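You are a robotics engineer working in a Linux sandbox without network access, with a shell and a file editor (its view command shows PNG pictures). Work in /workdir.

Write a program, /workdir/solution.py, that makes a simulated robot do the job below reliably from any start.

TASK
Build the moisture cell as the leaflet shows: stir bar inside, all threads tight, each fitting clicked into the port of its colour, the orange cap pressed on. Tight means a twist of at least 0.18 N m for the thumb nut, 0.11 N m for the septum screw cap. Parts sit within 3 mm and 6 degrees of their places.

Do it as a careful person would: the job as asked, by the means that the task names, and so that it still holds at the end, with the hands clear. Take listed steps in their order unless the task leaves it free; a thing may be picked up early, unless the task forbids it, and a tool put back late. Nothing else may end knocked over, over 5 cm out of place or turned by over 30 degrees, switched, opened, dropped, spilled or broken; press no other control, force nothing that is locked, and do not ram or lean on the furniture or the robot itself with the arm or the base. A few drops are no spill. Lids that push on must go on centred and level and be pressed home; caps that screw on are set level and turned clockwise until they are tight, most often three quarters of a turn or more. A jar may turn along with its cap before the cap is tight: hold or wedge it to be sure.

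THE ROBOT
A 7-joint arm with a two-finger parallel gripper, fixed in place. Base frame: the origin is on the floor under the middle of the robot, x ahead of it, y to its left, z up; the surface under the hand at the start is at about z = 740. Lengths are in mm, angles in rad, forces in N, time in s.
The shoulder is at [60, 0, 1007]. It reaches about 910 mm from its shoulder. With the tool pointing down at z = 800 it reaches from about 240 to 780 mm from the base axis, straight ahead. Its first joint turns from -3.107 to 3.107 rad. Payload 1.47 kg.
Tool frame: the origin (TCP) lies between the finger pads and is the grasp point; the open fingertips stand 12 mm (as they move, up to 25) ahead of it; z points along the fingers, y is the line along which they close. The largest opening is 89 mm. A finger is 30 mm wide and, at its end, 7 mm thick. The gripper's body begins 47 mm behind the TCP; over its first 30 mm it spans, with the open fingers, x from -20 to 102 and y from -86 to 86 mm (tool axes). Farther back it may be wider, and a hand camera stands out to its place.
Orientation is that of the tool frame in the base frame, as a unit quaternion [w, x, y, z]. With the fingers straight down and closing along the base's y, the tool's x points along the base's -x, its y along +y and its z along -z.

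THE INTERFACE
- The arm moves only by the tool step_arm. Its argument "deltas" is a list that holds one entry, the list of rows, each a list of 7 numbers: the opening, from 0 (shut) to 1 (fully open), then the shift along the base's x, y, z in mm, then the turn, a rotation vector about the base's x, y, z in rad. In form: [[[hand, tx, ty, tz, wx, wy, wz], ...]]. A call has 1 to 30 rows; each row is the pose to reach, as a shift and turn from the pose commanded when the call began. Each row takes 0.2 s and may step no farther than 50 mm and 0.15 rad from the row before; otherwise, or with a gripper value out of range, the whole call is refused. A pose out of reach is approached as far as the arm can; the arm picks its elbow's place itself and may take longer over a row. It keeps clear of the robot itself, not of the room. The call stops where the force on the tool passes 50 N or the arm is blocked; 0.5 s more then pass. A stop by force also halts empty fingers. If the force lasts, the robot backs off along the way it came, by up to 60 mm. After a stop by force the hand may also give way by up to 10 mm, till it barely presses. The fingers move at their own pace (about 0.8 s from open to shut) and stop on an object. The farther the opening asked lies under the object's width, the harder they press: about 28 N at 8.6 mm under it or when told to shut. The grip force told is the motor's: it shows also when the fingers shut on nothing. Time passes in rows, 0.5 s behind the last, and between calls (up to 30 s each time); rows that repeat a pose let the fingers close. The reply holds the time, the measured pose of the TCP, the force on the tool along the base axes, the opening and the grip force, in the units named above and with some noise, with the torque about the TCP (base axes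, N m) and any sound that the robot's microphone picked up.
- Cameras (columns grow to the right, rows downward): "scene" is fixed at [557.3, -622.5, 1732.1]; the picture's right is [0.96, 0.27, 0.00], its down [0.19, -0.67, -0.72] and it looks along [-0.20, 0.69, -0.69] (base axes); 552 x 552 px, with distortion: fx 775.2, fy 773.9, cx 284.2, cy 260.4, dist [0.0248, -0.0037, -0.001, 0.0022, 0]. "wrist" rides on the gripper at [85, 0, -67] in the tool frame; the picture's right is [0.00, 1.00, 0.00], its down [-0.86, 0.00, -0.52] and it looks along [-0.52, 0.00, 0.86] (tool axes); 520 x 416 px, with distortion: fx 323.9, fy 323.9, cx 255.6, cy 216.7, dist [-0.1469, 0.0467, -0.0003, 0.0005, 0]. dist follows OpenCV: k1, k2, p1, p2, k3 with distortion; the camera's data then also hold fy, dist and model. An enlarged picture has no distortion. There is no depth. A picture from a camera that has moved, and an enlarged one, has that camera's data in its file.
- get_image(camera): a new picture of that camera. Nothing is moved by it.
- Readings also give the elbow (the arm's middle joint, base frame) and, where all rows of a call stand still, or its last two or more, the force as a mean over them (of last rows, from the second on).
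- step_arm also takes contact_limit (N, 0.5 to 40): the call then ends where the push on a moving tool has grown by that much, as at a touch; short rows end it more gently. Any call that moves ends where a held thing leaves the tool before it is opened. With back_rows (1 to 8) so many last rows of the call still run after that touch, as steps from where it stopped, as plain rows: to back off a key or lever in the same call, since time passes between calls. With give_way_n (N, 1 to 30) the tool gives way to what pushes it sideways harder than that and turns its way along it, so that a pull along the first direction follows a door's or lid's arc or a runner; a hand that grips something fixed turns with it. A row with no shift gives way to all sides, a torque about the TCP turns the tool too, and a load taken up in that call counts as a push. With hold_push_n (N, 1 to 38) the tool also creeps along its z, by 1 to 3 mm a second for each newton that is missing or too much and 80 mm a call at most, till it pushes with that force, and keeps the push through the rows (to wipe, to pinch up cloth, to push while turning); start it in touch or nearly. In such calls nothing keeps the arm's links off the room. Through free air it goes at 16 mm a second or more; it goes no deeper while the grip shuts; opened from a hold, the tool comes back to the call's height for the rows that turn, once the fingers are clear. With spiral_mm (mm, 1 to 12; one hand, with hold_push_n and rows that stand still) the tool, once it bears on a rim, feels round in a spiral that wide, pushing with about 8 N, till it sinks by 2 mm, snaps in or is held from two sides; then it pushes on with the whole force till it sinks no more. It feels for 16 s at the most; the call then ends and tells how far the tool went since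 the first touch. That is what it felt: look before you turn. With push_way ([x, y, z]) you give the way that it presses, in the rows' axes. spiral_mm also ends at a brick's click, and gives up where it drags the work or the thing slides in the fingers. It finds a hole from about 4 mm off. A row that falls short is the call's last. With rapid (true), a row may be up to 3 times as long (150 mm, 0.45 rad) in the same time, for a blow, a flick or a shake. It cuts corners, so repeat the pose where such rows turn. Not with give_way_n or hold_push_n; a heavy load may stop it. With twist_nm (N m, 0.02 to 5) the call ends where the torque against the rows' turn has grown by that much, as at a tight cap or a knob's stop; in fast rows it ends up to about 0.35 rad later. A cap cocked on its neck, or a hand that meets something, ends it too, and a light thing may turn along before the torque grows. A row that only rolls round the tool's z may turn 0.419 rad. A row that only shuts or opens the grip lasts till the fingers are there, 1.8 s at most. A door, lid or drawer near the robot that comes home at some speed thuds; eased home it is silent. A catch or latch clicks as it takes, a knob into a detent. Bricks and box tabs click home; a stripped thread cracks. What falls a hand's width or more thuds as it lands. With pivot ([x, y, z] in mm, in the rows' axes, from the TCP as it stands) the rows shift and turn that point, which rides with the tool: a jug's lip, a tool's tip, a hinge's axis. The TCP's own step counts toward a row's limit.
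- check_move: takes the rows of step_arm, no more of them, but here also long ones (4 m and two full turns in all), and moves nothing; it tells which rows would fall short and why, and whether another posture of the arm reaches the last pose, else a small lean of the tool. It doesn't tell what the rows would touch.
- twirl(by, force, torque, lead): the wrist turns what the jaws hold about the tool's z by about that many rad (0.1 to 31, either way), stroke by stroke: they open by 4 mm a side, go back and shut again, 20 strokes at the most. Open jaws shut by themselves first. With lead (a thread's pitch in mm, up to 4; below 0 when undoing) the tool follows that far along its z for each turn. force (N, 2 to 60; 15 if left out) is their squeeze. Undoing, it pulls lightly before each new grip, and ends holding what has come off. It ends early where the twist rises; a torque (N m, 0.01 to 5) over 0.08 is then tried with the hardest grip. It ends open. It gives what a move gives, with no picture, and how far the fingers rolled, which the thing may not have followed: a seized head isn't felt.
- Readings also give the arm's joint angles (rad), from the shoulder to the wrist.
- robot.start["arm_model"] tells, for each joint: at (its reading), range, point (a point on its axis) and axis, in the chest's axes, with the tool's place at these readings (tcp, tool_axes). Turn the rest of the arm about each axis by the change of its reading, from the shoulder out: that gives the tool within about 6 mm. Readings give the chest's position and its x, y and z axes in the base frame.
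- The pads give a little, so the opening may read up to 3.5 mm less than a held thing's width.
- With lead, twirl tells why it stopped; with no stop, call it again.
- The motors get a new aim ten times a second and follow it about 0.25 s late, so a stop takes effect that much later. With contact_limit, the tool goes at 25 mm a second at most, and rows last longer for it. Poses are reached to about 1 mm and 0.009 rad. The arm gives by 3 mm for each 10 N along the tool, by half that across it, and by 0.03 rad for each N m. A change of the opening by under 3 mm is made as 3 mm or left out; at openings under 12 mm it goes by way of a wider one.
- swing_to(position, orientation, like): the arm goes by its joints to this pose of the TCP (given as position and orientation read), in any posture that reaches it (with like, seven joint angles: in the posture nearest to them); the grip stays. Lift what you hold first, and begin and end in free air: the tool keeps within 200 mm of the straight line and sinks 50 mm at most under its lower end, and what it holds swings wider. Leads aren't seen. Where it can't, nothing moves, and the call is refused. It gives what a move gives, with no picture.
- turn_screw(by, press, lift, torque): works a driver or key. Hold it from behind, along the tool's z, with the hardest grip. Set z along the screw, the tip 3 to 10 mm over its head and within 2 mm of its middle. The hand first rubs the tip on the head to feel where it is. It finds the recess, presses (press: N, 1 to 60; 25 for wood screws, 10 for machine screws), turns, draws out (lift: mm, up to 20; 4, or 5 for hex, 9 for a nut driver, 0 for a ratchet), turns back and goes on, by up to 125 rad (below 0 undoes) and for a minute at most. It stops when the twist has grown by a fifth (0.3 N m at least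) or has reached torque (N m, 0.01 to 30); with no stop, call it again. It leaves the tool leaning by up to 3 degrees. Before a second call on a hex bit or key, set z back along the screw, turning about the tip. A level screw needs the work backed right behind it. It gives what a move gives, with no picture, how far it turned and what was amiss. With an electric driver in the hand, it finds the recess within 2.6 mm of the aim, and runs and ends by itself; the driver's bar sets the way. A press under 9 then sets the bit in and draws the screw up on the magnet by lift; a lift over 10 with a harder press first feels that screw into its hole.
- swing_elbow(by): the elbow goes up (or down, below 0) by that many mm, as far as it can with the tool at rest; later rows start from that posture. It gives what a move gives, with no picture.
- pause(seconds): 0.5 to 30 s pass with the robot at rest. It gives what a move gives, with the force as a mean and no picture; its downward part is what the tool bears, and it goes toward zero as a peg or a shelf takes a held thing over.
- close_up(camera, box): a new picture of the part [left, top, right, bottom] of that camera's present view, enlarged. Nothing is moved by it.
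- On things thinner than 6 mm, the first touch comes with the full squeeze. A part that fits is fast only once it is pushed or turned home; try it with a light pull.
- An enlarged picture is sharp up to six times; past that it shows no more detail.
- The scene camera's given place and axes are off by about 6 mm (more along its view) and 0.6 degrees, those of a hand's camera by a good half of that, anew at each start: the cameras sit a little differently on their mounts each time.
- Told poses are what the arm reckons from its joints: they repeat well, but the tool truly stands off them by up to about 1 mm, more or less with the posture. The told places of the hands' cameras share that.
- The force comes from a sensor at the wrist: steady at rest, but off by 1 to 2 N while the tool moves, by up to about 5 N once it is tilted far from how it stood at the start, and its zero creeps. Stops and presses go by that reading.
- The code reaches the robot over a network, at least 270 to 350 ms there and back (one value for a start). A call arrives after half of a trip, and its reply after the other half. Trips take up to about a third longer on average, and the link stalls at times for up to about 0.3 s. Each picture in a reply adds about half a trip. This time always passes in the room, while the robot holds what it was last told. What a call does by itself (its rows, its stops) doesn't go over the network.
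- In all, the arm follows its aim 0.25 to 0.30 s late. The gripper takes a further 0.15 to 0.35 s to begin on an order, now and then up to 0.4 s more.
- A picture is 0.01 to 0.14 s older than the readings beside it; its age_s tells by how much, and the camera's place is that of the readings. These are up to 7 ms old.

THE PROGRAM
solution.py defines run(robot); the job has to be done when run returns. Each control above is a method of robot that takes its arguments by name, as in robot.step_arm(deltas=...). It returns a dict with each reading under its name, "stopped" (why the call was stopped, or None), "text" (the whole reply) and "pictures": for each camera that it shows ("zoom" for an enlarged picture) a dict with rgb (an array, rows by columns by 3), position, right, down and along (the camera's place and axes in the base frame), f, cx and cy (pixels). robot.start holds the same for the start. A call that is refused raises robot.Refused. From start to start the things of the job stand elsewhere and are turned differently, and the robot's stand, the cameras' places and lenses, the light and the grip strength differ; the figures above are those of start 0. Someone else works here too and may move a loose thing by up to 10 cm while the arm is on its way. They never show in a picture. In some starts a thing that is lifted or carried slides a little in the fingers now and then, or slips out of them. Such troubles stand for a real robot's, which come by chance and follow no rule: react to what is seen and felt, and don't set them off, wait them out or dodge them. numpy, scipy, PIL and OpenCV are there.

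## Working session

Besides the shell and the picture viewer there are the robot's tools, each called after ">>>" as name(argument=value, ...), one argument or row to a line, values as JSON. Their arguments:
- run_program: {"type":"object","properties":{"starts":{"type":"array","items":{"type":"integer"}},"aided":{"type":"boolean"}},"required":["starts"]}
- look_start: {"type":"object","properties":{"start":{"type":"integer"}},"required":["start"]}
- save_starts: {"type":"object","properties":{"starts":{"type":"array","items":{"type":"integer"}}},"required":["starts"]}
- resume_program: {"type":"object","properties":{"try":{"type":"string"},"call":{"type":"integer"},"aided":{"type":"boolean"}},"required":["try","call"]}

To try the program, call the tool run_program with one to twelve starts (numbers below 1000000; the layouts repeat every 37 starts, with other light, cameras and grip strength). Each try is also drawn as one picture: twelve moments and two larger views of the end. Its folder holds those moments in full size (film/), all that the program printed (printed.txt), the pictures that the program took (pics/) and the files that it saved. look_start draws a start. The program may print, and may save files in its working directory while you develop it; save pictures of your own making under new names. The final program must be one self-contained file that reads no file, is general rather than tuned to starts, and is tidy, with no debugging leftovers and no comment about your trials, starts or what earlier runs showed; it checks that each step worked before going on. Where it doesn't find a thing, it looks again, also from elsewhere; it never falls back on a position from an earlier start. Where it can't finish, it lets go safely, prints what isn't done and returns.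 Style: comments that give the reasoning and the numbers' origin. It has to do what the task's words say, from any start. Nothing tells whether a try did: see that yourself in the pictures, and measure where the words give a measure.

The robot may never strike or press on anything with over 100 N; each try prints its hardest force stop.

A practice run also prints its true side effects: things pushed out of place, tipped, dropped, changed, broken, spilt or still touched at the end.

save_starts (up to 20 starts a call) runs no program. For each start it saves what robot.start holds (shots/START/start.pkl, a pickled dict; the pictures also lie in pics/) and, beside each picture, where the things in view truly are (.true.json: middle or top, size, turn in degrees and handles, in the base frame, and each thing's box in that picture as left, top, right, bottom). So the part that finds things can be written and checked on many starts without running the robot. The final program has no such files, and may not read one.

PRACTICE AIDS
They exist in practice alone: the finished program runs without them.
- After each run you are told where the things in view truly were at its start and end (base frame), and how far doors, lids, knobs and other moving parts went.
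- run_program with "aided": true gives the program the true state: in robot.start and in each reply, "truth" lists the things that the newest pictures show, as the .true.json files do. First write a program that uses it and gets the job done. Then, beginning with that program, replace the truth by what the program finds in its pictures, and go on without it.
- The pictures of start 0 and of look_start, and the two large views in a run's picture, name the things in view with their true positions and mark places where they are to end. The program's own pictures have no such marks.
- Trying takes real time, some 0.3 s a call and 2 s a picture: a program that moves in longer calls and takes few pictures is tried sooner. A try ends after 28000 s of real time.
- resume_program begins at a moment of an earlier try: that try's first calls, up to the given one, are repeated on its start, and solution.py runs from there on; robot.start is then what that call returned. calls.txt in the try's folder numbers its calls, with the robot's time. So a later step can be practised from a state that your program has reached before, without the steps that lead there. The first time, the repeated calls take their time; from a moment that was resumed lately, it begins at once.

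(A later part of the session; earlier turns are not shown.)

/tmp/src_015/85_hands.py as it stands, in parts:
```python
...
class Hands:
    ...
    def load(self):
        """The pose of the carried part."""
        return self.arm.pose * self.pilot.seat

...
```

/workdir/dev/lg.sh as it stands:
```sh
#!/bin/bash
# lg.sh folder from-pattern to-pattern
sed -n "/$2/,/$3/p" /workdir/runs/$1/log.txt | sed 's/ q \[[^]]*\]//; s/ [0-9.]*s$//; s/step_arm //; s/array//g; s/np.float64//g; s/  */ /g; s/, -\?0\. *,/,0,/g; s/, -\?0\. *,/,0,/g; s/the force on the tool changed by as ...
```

```bash
cd /workdir; grep -n "^#" runs/015_start15/log.txt | cut -c1-200 | head -60; dev/lg.sh 015_start15 "STATE 00" "TROUBLE" | cut -c1-260
```

```text
26:# find lid 0.61
27:# find seal ring 0.8
28:# find drain tube 0.39
29:# find dosing tip 0.43
30:# find electrode 0.5
31:# find port stopper 0.53
32:# find drying tube 0.64
33:# find orange cap 0.62
34:# find sieve cartridge 0.59
35:# find septum 0.65
36:# find rack 0.61
37:# find stopper stand 0.64
38:# find septum stand 0.61
39:# find sieve stand 0.48
40:# find glass cell 0.45
41:# find thumb nut 0.8
42:# find thumb nut 0.77
43:# find septum screw cap 0.72
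44:# find stir bar 0.49
47:# plan glass cell (np.float64(0.5385185185185185), np.float64(5.851767758419691e-10), array([ 0.,  0., -1.]), array([ 0. ,  0. , 44.8]))
51:# inspect glass cell [0.68 0.84 0.  ] 0.66 0.45
56:# in hand [-1.02 -0.28  0.09] [-0.   -0.01 -0.  ] 0.49
58:# TROUBLE the hand met something on its way up
63:# find glass cell 0.19
79:# find glass cell 0.0
92:# find glass cell 0.0
106:# find glass cell 0.0
107:# TROUBLE the glass cell was not found
123:# find glass cell 0.0
137:# find glass cell 0.0
151:# find glass cell 0.0
152:# TROUBLE the glass cell was not found
168:# find glass cell 0.0
181:# find glass cell 0.0
195:# find glass cell 0.0
196:# TROUBLE the glass cell was not found
212:# find glass cell 0.0
225:# find glass cell 0.0
239:# find glass cell 0.0
240:# TROUBLE the glass cell was not found
256:# find glass cell 0.0
269:# find glass cell 0.0
283:# find glass cell 0.0
284:# TROUBLE the glass cell was not found
300:# find glass cell 0.0
313:# find glass cell 0.0
327:# find glass cell 0.0
=== STATE 00 call 26
# plan glass cell ((0.5385185185185185), (5.851767758419691e-10), ([ 0.,0, -1.]), ([ 0. ,0, 44.8]))
27 (2, ([1.,0,0,0,0,0, 0.]), {}) t 63.9 p [434.9, 381.5, 932.0] F [-0.02, -0.45, -0.11] T [0.06, 0.0, 0.0] w 88.9 0.2
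28 swing_to {} t 68.3 p [340.7, 594.7, 873.7] F [-0.2, -0.1, -0.3] T [0.03, -0.02, -0.01] w 88.9 0.0 dq 0.01
29 close_up None
# inspect glass cell [0.68 0.84 0. ] 0.66 0.45
30 (1, ([ 1. , 0.65, 0.74, -29.74,0,0, -0. ]), {}) t 70.1 p [341.2, 594.9, 844.0] F [-0.3, -0.3, -0.4] T [0.03, -0.03, 0.0] w 88.9 0.0
31 (10, ([ 1. ,0,0, -45.04,0,0, 0. ]), {'cl': 4.0}) t 73.0 p [341.2, 595.2, 799.4] F [-0.3, -0.1, 0.0] T [0.02, -0.05, 0.0] w 88.9 0.1
32 (2, ([0.83,0,0,0,0,0, 0. ]), {}) t 74.9 p [341.1, 595.4, 799.6] F [-0.21, -0.18, 0.34] T [0.05, 0.05, -0.01] w 83.7 26.1
33 close_up None
# in hand [-1.02 -0.28 0.09] [-0. -0.01 -0. ] 0.49
34 (1, ([ 0.83,0,0, 30. ,0,0, 0. ]), {}) t 77.3 p [341.3, 595.5, 830.1] F [-0.1, -0.4, -0.1] T [0.05, -0.01, 0.0] w 74.1 0.0 stopped in row 1: the held thing left the tool; the commanded pose is now the measured one
# TROUBLE the hand met something on its way up
```

```bash
cd /workdir; dev/lg.sh 015_start17 "STATE 00" "DONE glass" | cut -c1-260
```

```text
=== STATE 00 call 26
# plan glass cell ((0.5385185185185185), (2.8789973953265533e-14), ([ 0.,0, -1.]), ([ 0. ,0, 44.8]))
27 (2, ([1.,0,0,0,0,0, 0.]), {}) t 67.5 p [333.4, 414.4, 932.8] F [-0.15, 0.15, 0.2] T [-0.03, -0.05, 0.01] w 88.8 0.1
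28 swing_to {} t 70.1 p [207.2, 588.7, 874.1] F [0.2, 0.4, 0.0] T [-0.06, 0.04, 0.0] w 88.8 0.1 dq 0.02
29 close_up None
# inspect glass cell [ 0.6 -0.42 0. ] 0.61 0.43
30 (2, ([ 1. , 0.61, -0.57, -30.3 ,0,0, 0. ]), {}) t 72.0 p [207.3, 587.9, 843.5] F [0.0, 0.1, 0.2] T [-0.01, 0.0, 0.0] w 88.8 0.0
31 (9, ([ 1. ,0,0, -44.7,0,0, 0. ]), {'cl': 4.0}) t 74.7 p [208.1, 588.3, 798.8] F [-0.2, 0.3, 0.3] T [-0.05, -0.04, -0.01] w 88.8 0.0
32 (2, ([0.83,0,0,0,0,0, 0. ]), {}) t 76.4 p [208.0, 588.3, 798.7] F [-0.11, 0.06, 0.27] T [0.01, -0.04, -0.01] w 74.0 0.1
33 (2, ([1.,0,0,0,0,0, 0.]), {}) t 78.3 p [208.0, 588.3, 798.7] F [-0.09, 0.06, 0.28] T [-0.03, -0.01, 0.0] w 88.8 0.1
# TROUBLE the fingers did not close on the glass cell
# plan glass cell ((0.5385185185185185), (4.4711576692275414e-14), ([ 0.,0, -1.]), ([ 0. ,0, 44.8]))
34 (2, ([1.,0,0,0,0,0, 0.]), {}) t 79.7 p [208.0, 588.3, 798.7] F [-0.11, 0.05, 0.3] T [-0.01, -0.02, 0.0] w 88.8 0.1
35 (2, ([ 1.,0,0, 60.,0,0, 0.]), {}) t 81.1 p [207.5, 587.2, 858.2] F [-0.1, 0.0, 0.0] T [-0.01, -0.01, 0.0] w 88.8 0.0
36 swing_to {} t 82.2 p [207.9, 588.3, 873.6] F [0.1, 0.3, 0.0] T [-0.05, 0.02, 0.0] w 88.8 0.2 dq 0.05
37 close_up None
# inspect glass cell [18.96 -0.34 0. ] 0.02 0.05
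38 (2, ([1.,0,0,0,0,0, 0.]), {}) t 84.1 p [207.6, 587.9, 874.0] F [-0.07, 0.06, 0.0] T [-0.02, 0.01, -0.01] w 88.8 0.0
39 swing_to {} t 86.6 p [199.8, 554.0, 1016.2] F [0.1, -0.6, -0.5] T [0.1, 0.01, 0.02] w 88.8 0.0 dq 0.05
40 get_image None
# find glass cell 0.49
# plan glass cell ((0.5385185185185185), (1.3362287308178721e-11), ([ 0.,0, -1.]), ([ 0. ,0, 44.8]))
41 (2, ([1.,0,0,0,0,0, 0.]), {}) t 88.7 p [199.8, 554.4, 1016.2] F [0.36, -0.68, -0.48] T [0.11, 0.04, 0.03] w 88.8 0.0
42 swing_to {} t 92.6 p [114.8, 621.6, 873.7] F [-0.2, 0.3, 0.2] T [-0.05, -0.03, 0.0] w 88.8 0.0 dq 0.01
43 close_up None
# inspect glass cell [ 0.07 -0.09 0. ] 0.7 0.48
44 (1, ([ 1. , 0.03, -0.49, -29.9 ,0,0, 0. ]), {}) t 94.3 p [115.1, 621.0, 845.2] F [-0.2, 0.0, 0.8] T [-0.01, -0.03, 0.0] w 88.8 0.1
45 (10, ([ 1. ,0,0, -46.4,0,0, 0. ]), {'cl': 4.0}) t 97.2 p [114.7, 621.0, 797.5] F [-0.1, 0.4, 0.4] T [-0.07, -0.01, 0.0] w 88.8 0.3
46 (2, ([0.83,0,0,0,0,0, 0. ]), {}) t 99.1 p [114.7, 620.9, 797.8] F [-0.03, 0.06, 0.43] T [0.0, -0.01, 0.0] w 83.7 26.3
47 close_up None
# in hand [ 0.42 -0.16 -0.21] [-0. 0.01 0. ] 0.7
48 (1, ([ 0.83,0,0, 30. ,0,0, 0. ]), {}) t 101.2 p [115.0, 620.5, 827.7] F [-0.1, 0.4, -1.2] T [-0.05, -0.01, 0.0] w 83.7 26.0
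49 swing_to {} t 106.0 p [337.7, 408.5, 1043.0] F [-0.1, 0.4, -1.2] T [-0.07, -0.03, 0.0] w 83.7 25.8 dq 0.04
50 swing_to {} t 107.6 p [337.4, 408.5, 903.3] F [-0.1, 0.1, -1.2] T [-0.01, -0.02, -0.01] w 83.7 25.5 dq 0.06
51 (2, ([ 0.83, 0.17, -0.04, -45. ,0,0, 0. ]), {}) t 108.9 p [337.7, 407.8, 858.3] F [0.0, 0.0, -1.0] T [0.0, -0.01, 0.0] w 83.7 25.7
52 close_up None
# in hand [ 0.19 -0.17 8.01] [-0. 0. 0.] 0.57
# sight base [0.26 0.07 0.01] 0.84
53 (1, ([ 0.83, 0.32, 0.65, -3.99,0, -0.01, 0. ]), {}) t 110.9 p [337.8, 409.1, 854.4] F [-0.1, 0.0, -1.2] T [0.0, -0.01, 0.01] w 83.7 25.5
54 (1, ([ 0.83, 0.14, -0.2 , -0.05,0,0, 0. ]), {}) t 112.0 p [337.8, 409.0, 854.4] F [-0.1, 0.2, -1.2] T [-0.04, -0.01, 0.01] w 83.7 25.8
55 (7, ([ 0.83,0,0, -15.59,0,0, 0. ]), {'cl': 4.0}) t 114.6 p [338.5, 409.8, 841.2] F [-0.1, 0.1, 0.6] T [0.01, 0.03, 0.0] w 83.7 25.6 stopped in row 7: LIMIT; the commanded pose now lies on the row's line, as far along as the tool got
# touch 0.39 [ 0. -0.1 1.8 0.05 0.04 -0.01]
56 (2, ([1.,0,0,0,0,0, 0.]), {}) t 116.2 p [338.8, 408.9, 841.3] F [-0.13, 0.01, 0.17] T [0.02, -0.01, 0.0] w 88.8 0.0
57 (2, ([ 1.,0,0, 60.,0,0, 0.]), {}) t 117.5 p [338.3, 408.7, 900.3] F [-0.3, -0.1, -0.2] T [0.0, -0.05, 0.0] w 88.8 0.1
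58 close_up None
# sight base [ 0.27 0.29 -0.05] 0.67
# on cell glass cell [ 0.25 0.57 -0.98] [0.45 0.3 0.22 0.23 0.22]
truth [('glass cell', ([-0.17, 0.75, 70.42]), 0)]
=== STATE 01 call 58
# DONE glass cell
```

```bash
cd /workdir; dev/lg.sh 015_start15 "TROUBLE the hand" "find glass cell 0.19" | cut -c1-260; cat dev/ov.py; cat dev/tools.py; python - <<'EOF'
import pickle,glob
for f in sorted(glob.glob('/workdir/runs/015_start15/p0[3-4]*.pkl')):
    P=pickle.load(open(f,'rb'))
    print(f[-8:],[ (t['centre'],t['tilt'],t['yaw']) for t in P['truth'] or [] if t['name']=='glass cell'])
EOF
```

```text
# TROUBLE the hand met something on its way up
35 (2, ([0.83,0,0,0,0,0, 0. ]), {}) t 78.2 p [341.3, 595.6, 830.0] F [-0.12, -0.41, 0.07] T [0.06, -0.01, 0.0] w 74.1 0.0 stopped in row 1: the held thing left the tool; the commanded pose is now the measured one
36 (2, ([1.,0,0,0,0,0, 0.]), {}) t 80.0 p [341.3, 595.6, 830.0] F [-0.07, -0.39, 0.04] T [0.1, 0.0, 0.0] w 88.9 0.1
37 swing_to {} t 82.0 p [322.9, 564.9, 1015.3] F [0.2, -0.3, -0.5] T [0.06, 0.04, -0.02] w 88.9 0.1 dq 0.01
38 get_image None
# find glass cell 0.19
import sys,glob,cv2,os
from tools import grid
# ov.py folder [first last] | files
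fs=[]
for a in sys.argv[1:]:
    d,_,r=a.partition(':'); allf=sorted(glob.glob(f'/workdir/runs/{d}/o*.png'))
    if r:
        for x in r.split(','):
            lo,_,hi=x.partition('-'); fs+=[f for f in allf if int(lo)<=int(os.path.basename(f)[1:-4])<=int(hi or lo)]
    else: fs+=allf
ims=[]
for f in fs:
    im=cv2.imread(f); im=cv2.resize(im,(480,384),interpolation=cv2.INTER_AREA); cv2.putText(im,f.split('/')[-2][4:]+' '+os.path.basename(f)[1:-4],(4,16),0,0.55,(0,0,255),2); ims.append(im)
grid(ims,min(4,len(ims)),'/workdir/v/a.png')
import pickle, sys, glob, json, os, time
def load_src(g, upto='99'):
    g.setdefault('note',lambda *a,**k:None)
    for f in sorted(glob.glob('/workdir/src/*.py')):
        if os.path.basename(f)[:2]<=upto: exec(compile(open(f).read(),f,'exec'),g)
import numpy as np, cv2
np.set_printoptions(precision=2, suppress=True, linewidth=200)
def pk(f): return pickle.load(open(f,'rb'))
def draw(g, view, things, k=1, spacing=0.8, im=None, col=(0,255,0)):
    if im is None: im=cv2.resize(view.rgb[...,::-1].clip(0,255).astype(np.uint8),None,fx=k,fy=k,interpolation=cv2.INTER_CUBIC)
    for solids,pose in things:
        P,T=g['outline'](solids,pose,view.eye,spacing); P=P[view.sees(pose(P))]
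        for u in view.project(pose(P)):
            u=(u+0.5)*k-0.5
            cv2.circle(im,(int(u[0]*8),int(u[1]*8)),6,col,-1,cv2.LINE_AA,3)
    return im
def grid(ims,cols,out):
    H=max(i.shape[0] for i in ims); W=max(i.shape[1] for i in ims)
    ims=[cv2.copyMakeBorder(i,0,H-i.shape[0],0,W-i.shape[1],0) for i in ims]
    while len(ims)%cols: ims.append(np.zeros_like(ims[0]))
    cv2.imwrite(out,np.vstack([np.hstack(ims[i:i+cols]) for i in range(0,len(ims),cols)]))
def folder(i):
    return f'/workdir/runs/006_start{i}' if i in (2,3) else f'/workdir/runs/009_start{i}'
def pics(d):
    fs=sorted(glob.glob(d+'/p[0-9]*.pkl')); return [pk(f) for f in fs]
def truth(i):
    T=json.load(open(f'/workdir/shots/{i}/pics/000_scene.true.json'))['things']
    return T
NAMES={'glass cell':'GLASS','cell stir bar':'BAR','seal ring':'RING','cell lid':'LID','septum':'SEPTUM','sieve cartridge':'SIEVE','thumb nut':'NUT','septum screw cap':'SCREW_CAP','platinum electrode':'ELECTRODE','dosing tip':'DOSER','drain tube':'DRAIN','port stopper':'STOPPER','drying tube':'TUBE','drying tube cap':'CAP'}

def mkview(g,P,arm):
    v=g['View'](P); v.tool=v.told*arm.camera_in_tool.inverse()
    if 'tcp' in P: v.tool.p=np.array(P['tcp']); v.told=v.tool*arm.camera_in_tool
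    v.camera=v.told*arm.mount; v.fingers=[(g['finger_solids'](P['width']),v.tool)]; return v
def mkarm(g,d):
    class R: start=pk(d+'/start.pkl')
    return g['Arm'](R)

def state(g,d,tag):
    S=pk(f'/workdir/runs/{d}/state_{tag}.pkl')
    class R: start=S['start']
    arm=g['Arm'](R); Pose=g['Pose']; arm.mount=Pose(*S['mount']); b=g['Bench'](arm.linkage.shoulder); b.level=S['level']
    for t,(p,f) in zip([b.base,b.leaflet]+b.stands+b.parts,S['poses']): t.pose=p and Pose(*p); t.fitted=f
    return arm,b,S
def getview(g,d,n,arm,S=None):
    P=pk(f'/workdir/runs/{d}/p{n:03d}.pkl'); v=mkview(g,P,arm); v.truth=P.get('truth')
    if S: v.bench_colour=S['colour']
    return v
def calls(d,pat):
    L=open(f'/workdir/runs/{d}/log.txt').read().splitlines(); out=[]; n=0
    for l in L:
        if l[:1].isdigit(): n=int(l.split()[0])
        if pat in l: out.append(n)
    return out
p033.pkl [([342.0, 596.0, 776.0], 0, -71.0)]
p038.pkl [([315.0, 640.0, 779.0], 66, -72.0)]
p041.pkl [([315.0, 640.0, 779.0], 66, -72.0)]
p044.pkl [([315.0, 640.0, 779.0], 66, -72.0)]
p047.pkl [([315.0, 640.0, 779.0], 66, -72.0)]
```

View /workdir/runs/015_start15/film.png

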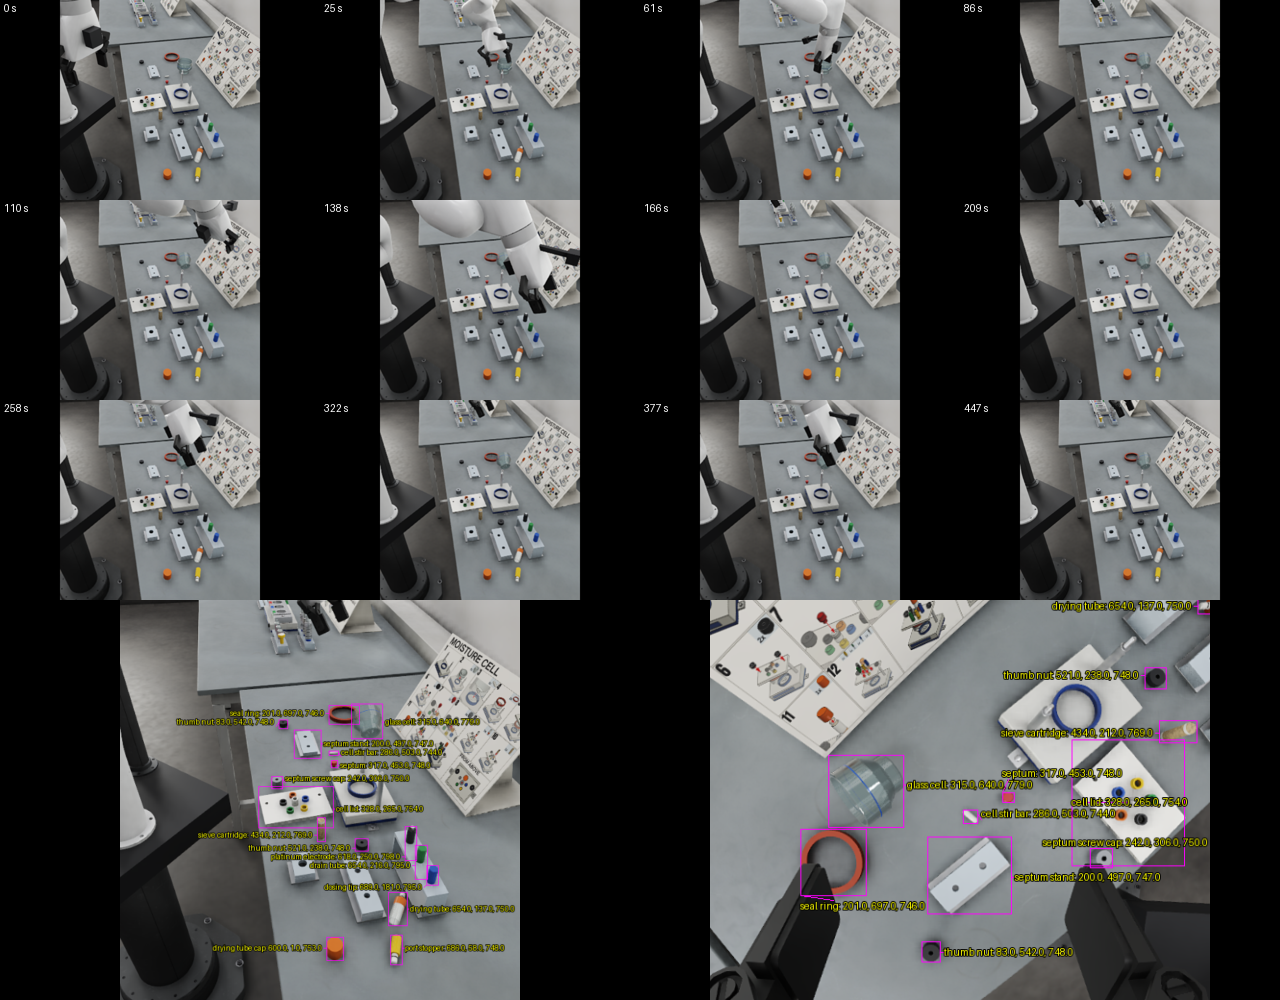

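```bash
cd /workdir; dev/lg.sh 015_start16 "DONE stir" "TROUBLE" | cut -c1-240
```

```text
# DONE stir bar
# plan seal ring ((2.8), (3.832434021614483e-09), ([ 0.,0, -1.]), ([ 0. , 40.7, 6.8]))
71 (2, ([0.29,0,0,0,0,0, 0. ]), {}) t 136.4 p [416.1, 471.1, 925.8] F [-0.09, 0.08, 0.05] T [0.01, 0.0, 0.0] w 25.5 0.1
72 swing_to {} t 140.4 p [50.8, 679.1, 901.8] F [0.1, 0.2, 0.1] T [-0.04, 0.01, 0.0] w 25.5 0.1 dq 0.04
73 swing_to {} t 141.6 p [51.5, 678.9, 831.9] F [0.3, 0.3, -0.5] T [-0.06, 0.03, 0.01] w 25.5 0.0 dq 0.05
74 close_up None
# inspect seal ring [0.34 0.09 0. ] 0.81 0.67
75 (1, ([ 0.29, -0.06, 0.29, -29.75,0,0, 0. ]), {}) t 143.9 p [51.9, 679.8, 803.3] F [-0.1, 0.1, 0.0] T [-0.02, -0.02, -0.01] w 25.5 0.0
76 (1, ([ 0.29, -0.18, -0.31, -0.58,0,0, 0. ]), {}) t 145.8 p [50.5, 679.3, 802.4] F [-0.1, 0.1, 0.1] T [-0.01, -0.02, 0.0] w 25.5 0.0
77 (1, ([ 0.29, 0.35, -0.04, -0.08,0,0, 0. ]), {}) t 146.8 p [50.7, 679.3, 802.4] F [0.0, 0.2, 0.0] T [-0.04, -0.01, 0.0] w 25.5 0.1
78 (7, ([ 0.29,0,0, -30.25,0,0, 0. ]), {'cl': 4.0}) t 149.0 p [50.9, 678.9, 771.3] F [-0.1, 0.1, 0.3] T [-0.03, -0.03, 0.01] w 25.5 0.1
79 (1, ([0.29, 0.32, 0.14, 0.42,0,0, 0. ]), {}) t 150.1 p [51.9, 679.4, 771.5] F [-0.1, 0.1, 0.2] T [-0.02, -0.03, 0.0] w 25.5 0.0
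80 (2, ([0.,0,0,0,0,0, 0.]), {}) t 151.9 p [51.8, 679.4, 771.5] F [-0.1, 0.11, 0.28] T [-0.03, -0.01, 0.01] w 10.8 28.1
81 close_up None
# in hand [ 0.2 0.51 -0.6 ] [-0.01 0. -0. ] 0.81
82 (1, ([ 0.,0,0, 30.,0,0, 0.]), {}) t 154.5 p [51.4, 678.4, 800.7] F [-0.3, 0.3, 0.0] T [-0.05, -0.04, 0.0] w 10.8 27.5
83 swing_to {} t 157.6 p [414.7, 415.9, 993.4] F [0.0, 0.1, 0.0] T [-0.03, 0.0, 0.0] w 10.8 27.6 dq 0.01
84 swing_to {} t 159.6 p [414.9, 415.1, 923.5] F [-0.1, 0.1, 0.0] T [-0.03, -0.02, 0.0] w 10.8 28.1 dq 0.02
85 (1, ([ 0. , 0.19, 0.01, -30. ,0,0, 0. ]), {}) t 160.7 p [415.6, 414.7, 893.8] F [-0.2, 0.2, -0.1] T [-0.04, -0.04, 0.0] w 10.8 28.0
86 close_up None
# in hand [ 0.13 0.65 -0.51] [-0.01 0. -0. ] 0.85
# sight glass cell [ 0.29 -0.53 0.01] 0.68
87 (1, ([ 0. , -0.56, -0.62, -12.8 ,0,0, 0. ]), {}) t 162.5 p [414.9, 414.6, 881.6] F [0.1, 0.1, 0.0] T [-0.03, 0.0, 0.0] w 10.8 27.8
88 (1, ([ 0. , 0.15, -0.38, -0.35,0,0, 0. ]), {}) t 163.5 p [414.8, 414.5, 881.1] F [0.1, 0.1, -0.1] T [-0.03, -0.01, 0.0] w 10.8 28.6
89 (1, ([ 0. , 0.12, -0.19, -0.05,0,0, 0. ]), {}) t 164.6 p [415.4, 413.5, 880.0] F [0.0, 0.0, 0.1] T [0.0, -0.01, 0.01] w 10.8 28.1
90 (6, ([ 0. ,0,0, -13.02,0,0, 0. ]), {'cl': 4.0}) t 166.8 p [415.6, 414.0, 870.3] F [0.3, 0.4, 0.3] T [-0.03, 0.02, 0.01] w 10.8 28.0 stopped in row 6: LIMIT; the commanded pose now lies on the row's line, as far along as the tool got
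# touch 1.32 [ 0.3 0.4 0.2 -0.03 0.03 0. ]
91 (2, ([ 0. , -1.23, -1.38, -5.32, -0.01, 0.01, 0. ]), {}) t 168.0 p [415.2, 413.9, 869.9] F [0.6, -0.1, 6.0] T [0.04, -0.03, 0.02] w 10.8 28.1
# pushed -0.08 [ 0.6 -0.1 5.9 0.04 -0.02 0.01] False
92 (2, ([ 0. , 1.61, 1.17, 5.14, 0.01, -0.01, -0. ]), {}) t 169.3 p [415.2, 414.0, 870.0] F [0.4, 0.4, 0.7] T [-0.02, 0.01, 0.0] w 10.8 28.1
93 (2, ([0.24,0,0,0,0,0, 0. ]), {}) t 170.9 p [414.8, 413.9, 870.2] F [-0.69, -0.53, 0.99] T [0.01, 0.06, 0.0] w 21.6 0.1
94 (2, ([ 0.24,0,0, 45. ,0,0, 0. ]), {}) t 172.2 p [415.6, 413.7, 915.1] F [0.1, 0.3, -0.4] T [-0.05, 0.02, 0.0] w 21.6 0.0
95 close_up None
# sight glass cell [ 0.64 0.68 -0. ] 0.42
# on cell seal ring [0.07 0.02 3.5 ] [0.01 0.01 0.01 0. 0. ]
96 swing_to {} t 175.8 p [439.2, 412.5, 932.5] F [0.1, 0.3, 0.0] T [-0.05, 0.01, 0.0] w 21.6 0.1 dq 0.01
97 swing_to {} t 178.6 p [462.6, 410.1, 952.4] F [0.1, 0.2, 0.0] T [-0.03, -0.01, 0.0] w 21.6 0.2 dq 0.03
98 close_up None
# sight glass cell [ 0.9 -0.11 -0.06] 0.78
# on cell seal ring [ 0.2 -0.46 0.8 ] [0. 0. 0. 0. 0.]
99 swing_to {} t 183.0 p [444.1, 482.5, 952.9] F [0.0, 0.1, -0.2] T [-0.04, -0.01, -0.01] w 21.6 0.1 dq 0.01
100 close_up None
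# sight glass cell [0.92 0.24 0.07] 0.7
# on cell seal ring [0.3 0.28 0.96] [0.01 0. 0. 0. 0. ]
# TROUBLE the seal ring is not at its place
```

```bash
cd /workdir; dev/lg.sh 015_start12 "DONE stir" "DONE seal" | cut -c1-240; grep -n "^#\|^truth" runs/015_start12/log.txt | cut -c1-160 | sed -n 20,70p
```

```text
# DONE stir bar
# plan seal ring None
# park seal ring
89 (2, ([0.29,0,0,0,0,0, 0. ]), {}) t 179.7 p [543.0, 348.5, 926.0] F [0.47, 0.11, 0.03] T [-0.02, 0.06, 0.04] w 25.7 0.0
90 swing_to {} t 182.2 p [573.3, 509.3, 895.1] F [0.0, 0.0, 0.3] T [-0.01, 0.0, 0.0] w 25.7 0.0 dq 0.03
91 swing_to {} t 184.5 p [463.2, 692.9, 958.2] F [-0.5, 0.6, 0.3] T [-0.08, -0.03, -0.09] w 25.7 0.0 dq 0.01
92 swing_to {} t 185.9 p [463.7, 693.1, 819.2] F [-0.3, 0.5, 0.3] T [-0.09, 0.0, -0.06] w 25.7 0.0 dq 0.01
93 close_up None
# inspect seal ring [-0.07 0.16 0. ] 0.6 0.75
94 (2, ([ 0.29, 13.35, 20.62, -18.03,0,0, 0. ]), {}) t 187.8 p [477.2, 713.1, 800.2] F [0.0, 0.4, 0.5] T [-0.08, 0.02, -0.03] w 25.7 0.1
95 (1, ([ 0.29, -0.05, 0.32, 0.51,0,0, 0. ]), {}) t 188.9 p [476.7, 713.8, 801.0] F [0.1, 0.3, 0.5] T [-0.07, 0.03, -0.01] w 25.7 0.0
96 (6, ([ 0.29,0,0, -29.83,0,0, 0. ]), {'cl': 4.0}) t 191.0 p [477.3, 713.5, 770.9] F [-0.3, 0.7, 0.4] T [-0.09, -0.01, -0.07] w 25.7 0.0
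97 (2, ([0.,0,0,0,0,0, 0.]), {}) t 192.9 p [477.3, 713.3, 770.8] F [-0.15, 0.56, 0.36] T [-0.07, 0.02, -0.04] w 8.3 27.9
98 close_up None
# in hand [-2.07 1.1 -3.83] [-0.04 -0.1 -0.06] 0.49
99 (1, ([ 0.,0,0, 30.,0,0, 0.]), {}) t 194.9 p [476.7, 713.4, 801.0] F [-0.1, 0.4, 0.3] T [-0.07, 0.03, -0.04] w 8.3 28.0
100 swing_to {} t 197.5 p [255.2, 701.5, 836.1] F [0.1, 0.6, -0.2] T [-0.05, 0.01, -0.01] w 8.3 28.6 dq 0.03
101 swing_to {} t 199.3 p [61.4, 585.4, 865.6] F [0.0, 0.7, -0.2] T [-0.07, 0.01, 0.0] w 8.3 28.1 dq 0.04
102 swing_to {} t 200.7 p [63.1, 585.9, 795.1] F [0.3, 0.7, -0.2] T [-0.08, 0.03, 0.03] w 8.3 28.1 dq 0.02
103 close_up None
# in hand [-2.09 1.44 -3.88] [-0.04 -0.09 -0.06] 0.47
104 (2, ([ 0. , -1.03, 1.96, -16.85, 0.09, 0.06, -0. ]), {}) t 203.5 p [60.5, 587.6, 778.6] F [-0.3, 0.8, -0.3] T [-0.04, -0.02, -0.04] w 8.3 27.7
105 (1, ([ 0. , 1.74, 0.27, -0.14,0,0, 0. ]), {}) t 204.6 p [61.9, 587.9, 778.7] F [-0.2, 0.7, -0.1] T [-0.06, -0.01, -0.02] w 8.3 27.9
106 (4, ([ 0.,0,0, -9.,0,0, 0.]), {'cl': 4.0}) t 206.3 p [61.4, 588.5, 771.2] F [-0.5, 1.5, 2.5] T [-0.15, -0.04, 0.02] w 8.3 28.0
107 (2, ([0.24,0,0,0,0,0, 0. ]), {}) t 208.0 p [61.9, 588.3, 770.1] F [-0.15, 0.81, 0.82] T [-0.08, 0.0, 0.01] w 21.2 0.2
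108 (2, ([ 0.24,0,0, 45. ,0,0, 0. ]), {}) t 209.2 p [61.9, 588.1, 814.1] F [-0.1, 0.6, 0.1] T [-0.06, -0.01, -0.01] w 21.2 0.1
# plan seal ring ((2.8), (1.1514784992227517e-10), ([ 0.,0, -1.]), ([ 0. , 40.7, 6.8]))
109 (2, ([0.29,0,0,0,0,0, 0. ]), {}) t 211.1 p [61.7, 587.9, 815.0] F [-0.02, 0.86, -0.1] T [-0.06, 0.0, 0.02] w 25.2 0.1
110 swing_to {} t 212.5 p [61.9, 587.7, 884.8] F [-0.1, 0.8, 0.3] T [-0.08, -0.02, -0.01] w 25.2 0.1 dq 0.01
111 swing_to {} t 214.5 p [76.8, 610.8, 823.9] F [-0.3, 0.3, -0.1] T [-0.02, -0.04, -0.01] w 25.2 0.0 dq 0.03
112 swing_to {} t 216.5 p [89.9, 559.3, 831.1] F [0.2, 0.0, 0.4] T [0.01, 0.03, 0.01] w 25.2 0.2 dq 0.01
113 close_up None
# inspect seal ring [ 0.39 -1.07 0. ] 0.89 0.75
114 (1, ([ 0.29, 0.93, -0.83, -29.86,0,0, -0. ]), {}) t 218.2 p [91.5, 559.6, 802.2] F [0.0, 0.1, 0.3] T [-0.01, -0.01, 0.01] w 25.2 0.0
115 (1, ([ 0.29, -0.66, -1.08, -0.96,0,0, 0. ]), {}) t 219.3 p [90.4, 557.7, 800.4] F [0.0, -0.1, 0.4] T [0.02, 0.01, 0.01] w 25.2 0.2
116 (6, ([ 0.29,0,0, -29.16,0,0, 0. ]), {'cl': 4.0}) t 221.4 p [90.6, 557.8, 771.2] F [-0.1, 0.0, 0.3] T [0.01, -0.02, 0.01] w 25.2 0.1
117 (1, ([0.29, 0.09, 0.36, 0.02,0,0, 0. ]), {}) t 222.5 p [90.6, 557.5, 771.2] F [0.0, -0.1, 0.3] T [0.02, 0.0, 0.01] w 25.2 0.1
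118 (2, ([0.,0,0,0,0,0, 0.]), {}) t 224.4 p [90.6, 557.5, 771.1] F [-0.04, -0.09, 0.29] T [0.02, -0.01, 0.0] w 11.2 27.9
119 close_up None
# in hand [-0.5 0.47 -0.69] [-0. 0. -0.] 0.88
120 (1, ([ 0.,0,0, 30.,0,0, 0.]), {}) t 226.3 p [90.5, 557.5, 801.2] F [0.0, -0.2, 0.2] T [0.03, 0.0, 0.0] w 11.2 27.9
121 swing_to {} t 229.4 p [478.8, 394.3, 993.1] F [-0.3, 0.0, 0.3] T [0.03, -0.05, 0.01] w 11.2 27.9 dq 0.02
122 swing_to {} t 231.6 p [479.4, 393.5, 922.4] F [0.2, 0.1, 0.4] T [0.0, 0.03, 0.0] w 11.2 28.0 dq 0.02
123 (1, ([ 0. , 0.19, 0.22, -29.3 ,0,0, -0. ]), {}) t 232.8 p [479.4, 393.6, 893.1] F [0.0, -0.1, 0.3] T [0.03, 0.0, 0.01] w 11.2 27.8
124 close_up None
# in hand [-0.52 0.68 -0.63] [-0.01 0. 0. ] 0.74
# sight glass cell [ 0.13 -0.27 0.06] 0.71
125 (1, ([ 0. , 0.04, 0.62, -12.63,0,0, -0. ]), {}) t 234.7 p [479.8, 394.4, 880.8] F [0.1, -0.2, 0.1] T [0.04, 0.01, 0.01] w 11.2 28.3
126 (6, ([ 0. ,0,0, -14.33,0,0, 0. ]), {'cl': 4.0}) t 236.8 p [480.0, 394.7, 868.8] F [-0.4, -0.6, 2.8] T [0.01, 0.05, 0.01] w 11.2 28.2
# touch 0.33 [-0.5 -0.4 2.7 -0.03 0.04 0. ]
127 (2, ([0.24,0,0,0,0,0, 0. ]), {}) t 238.5 p [479.6, 394.4, 867.0] F [-0.23, -0.41, 1.25] T [0.05, -0.01, 0.01] w 21.2 0.1
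128 (2, ([ 0.24,0,0, 45. ,0,0, 0. ]), {}) t 239.8 p [479.3, 394.2, 911.7] F [-0.1, 0.1, -0.1] T [-0.02, -0.02, 0.01] w 21.2 0.0
129 close_up None
# sight glass cell [-0.26 -0.24 -0.02] 0.6
# on cell seal ring [ 0.33 0.04 -0.62] [0.76 0.47 0.09 0.05 0.03]
truth [('seal ring', ([ -0.23, 0.55, 103.97]), 0)]
=== STATE 03 call 129
# DONE seal ring
47:# park septum
53:# inspect septum [0.74 0.17 0.  ] 0.91 0.04
58:# find septum 0.75
62:# inspect septum [-0.55 -0.94  0.  ] 0.89 0.74
67:# TROUBLE the fingers met something on their way to the septum
68:# park septum
73:# inspect septum [-0.54 -0.19  0.  ] 0.89 0.74
77:# plan glass cell (np.float64(0.5385185185185185), np.float64(3.0689109088762095e-10), array([ 0.,  0., -1.]), array([ 0. ,  0. , 44.8]))
82:# inspect glass cell [-0.28  0.07  0.  ] 0.61 0.44
88:# in hand [-0.87  0.12  0.16] [ 0. -0. -0.] 0.51
94:# in hand [-0.98  0.05  0.22] [ 0. -0. -0.] 0.45
95:# sight base [ 0.11 -0.36  0.02] 0.77
98:# touch 0.08 [-0.1  -0.5   1.5   0.07 -0.02 -0.01]
102:# sight base [-0.02 -0.43 -0.04] 0.78
103:# on cell glass cell [0.21 0.05 0.59] [0.44 0.44 0.3  0.22 0.21]
104:truth [('glass cell', array([ 0.48, -0.15, 70.97]), 0)]
106:# DONE glass cell
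107:# plan stir bar (np.float64(0.7718421052631579), np.float64(2.953617385426319e-10), array([-1.,  0., -0.]), array([-2.,  0., 12.]))
112:# inspect stir bar [ 0.58 -0.64  0.  ] 0.83 0.64
117:# in hand [0.06 0.63 0.08] [-0.  0. -0.] 0.69
123:# in hand [-0.75  0.42  1.28] [ 0.  -0.1 -0. ] 0.75
124:# sight glass cell [0.44 0.29 0.05] 0.57
132:# bar [ 5.47 -0.08  0.  ] 0.86 0.56
133:truth [('cell stir bar', array([ 3.3 ,  2.68, 42.97]), 90)]
135:# DONE stir bar
136:# plan seal ring None
137:# park seal ring
143:# inspect seal ring [-0.07  0.16  0.  ] 0.6 0.75
149:# in hand [-2.07  1.1  -3.83] [-0.04 -0.1  -0.06] 0.49
155:# in hand [-2.09  1.44 -3.88] [-0.04 -0.09 -0.06] 0.47
161:# plan seal ring (np.float64(2.8), np.float64(1.1514784992227517e-10), array([ 0.,  0., -1.]), array([ 0. , 40.7,  6.8]))
167:# inspect seal ring [ 0.39 -1.07  0.  ] 0.89 0.75
174:# in hand [-0.5   0.47 -0.69] [-0.  0. -0.] 0.88
180:# in hand [-0.52  0.68 -0.63] [-0.01  0.    0.  ] 0.74
181:# sight glass cell [ 0.13 -0.27  0.06] 0.71
184:# touch 0.33 [-0.5  -0.4   2.7  -0.03  0.04  0.  ]
188:# sight glass cell [-0.26 -0.24 -0.02] 0.6
189:# on cell seal ring [ 0.33  0.04 -0.62] [0.76 0.47 0.09 0.05 0.03]
190:truth [('seal ring', array([ -0.23,   0.55, 103.97]), 0)]
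192:# DONE seal ring
193:# park septum
200:# inspect septum [1.58 1.97 0.  ] 0.56 0.04
207:# find septum 0.76
211:# inspect septum [ 0.13 -1.41  0.  ] 0.88 0.74
212:# drag [540.88 460.77 767.3 ] [-0.14 -0.14 -0.98] [-35.36  35.36   0.  ]
225:# find septum 0.54
229:# inspect septum [-1.32  1.82  0.  ] 0.26 0.44
235:# TROUBLE the fingers did not close on the septum
236:# park septum
241:# inspect septum [10.76  6.5   0.  ] 0.15 0.43
245:# inspect septum [4.84 1.13 0.  ] 0.3 0.27
```

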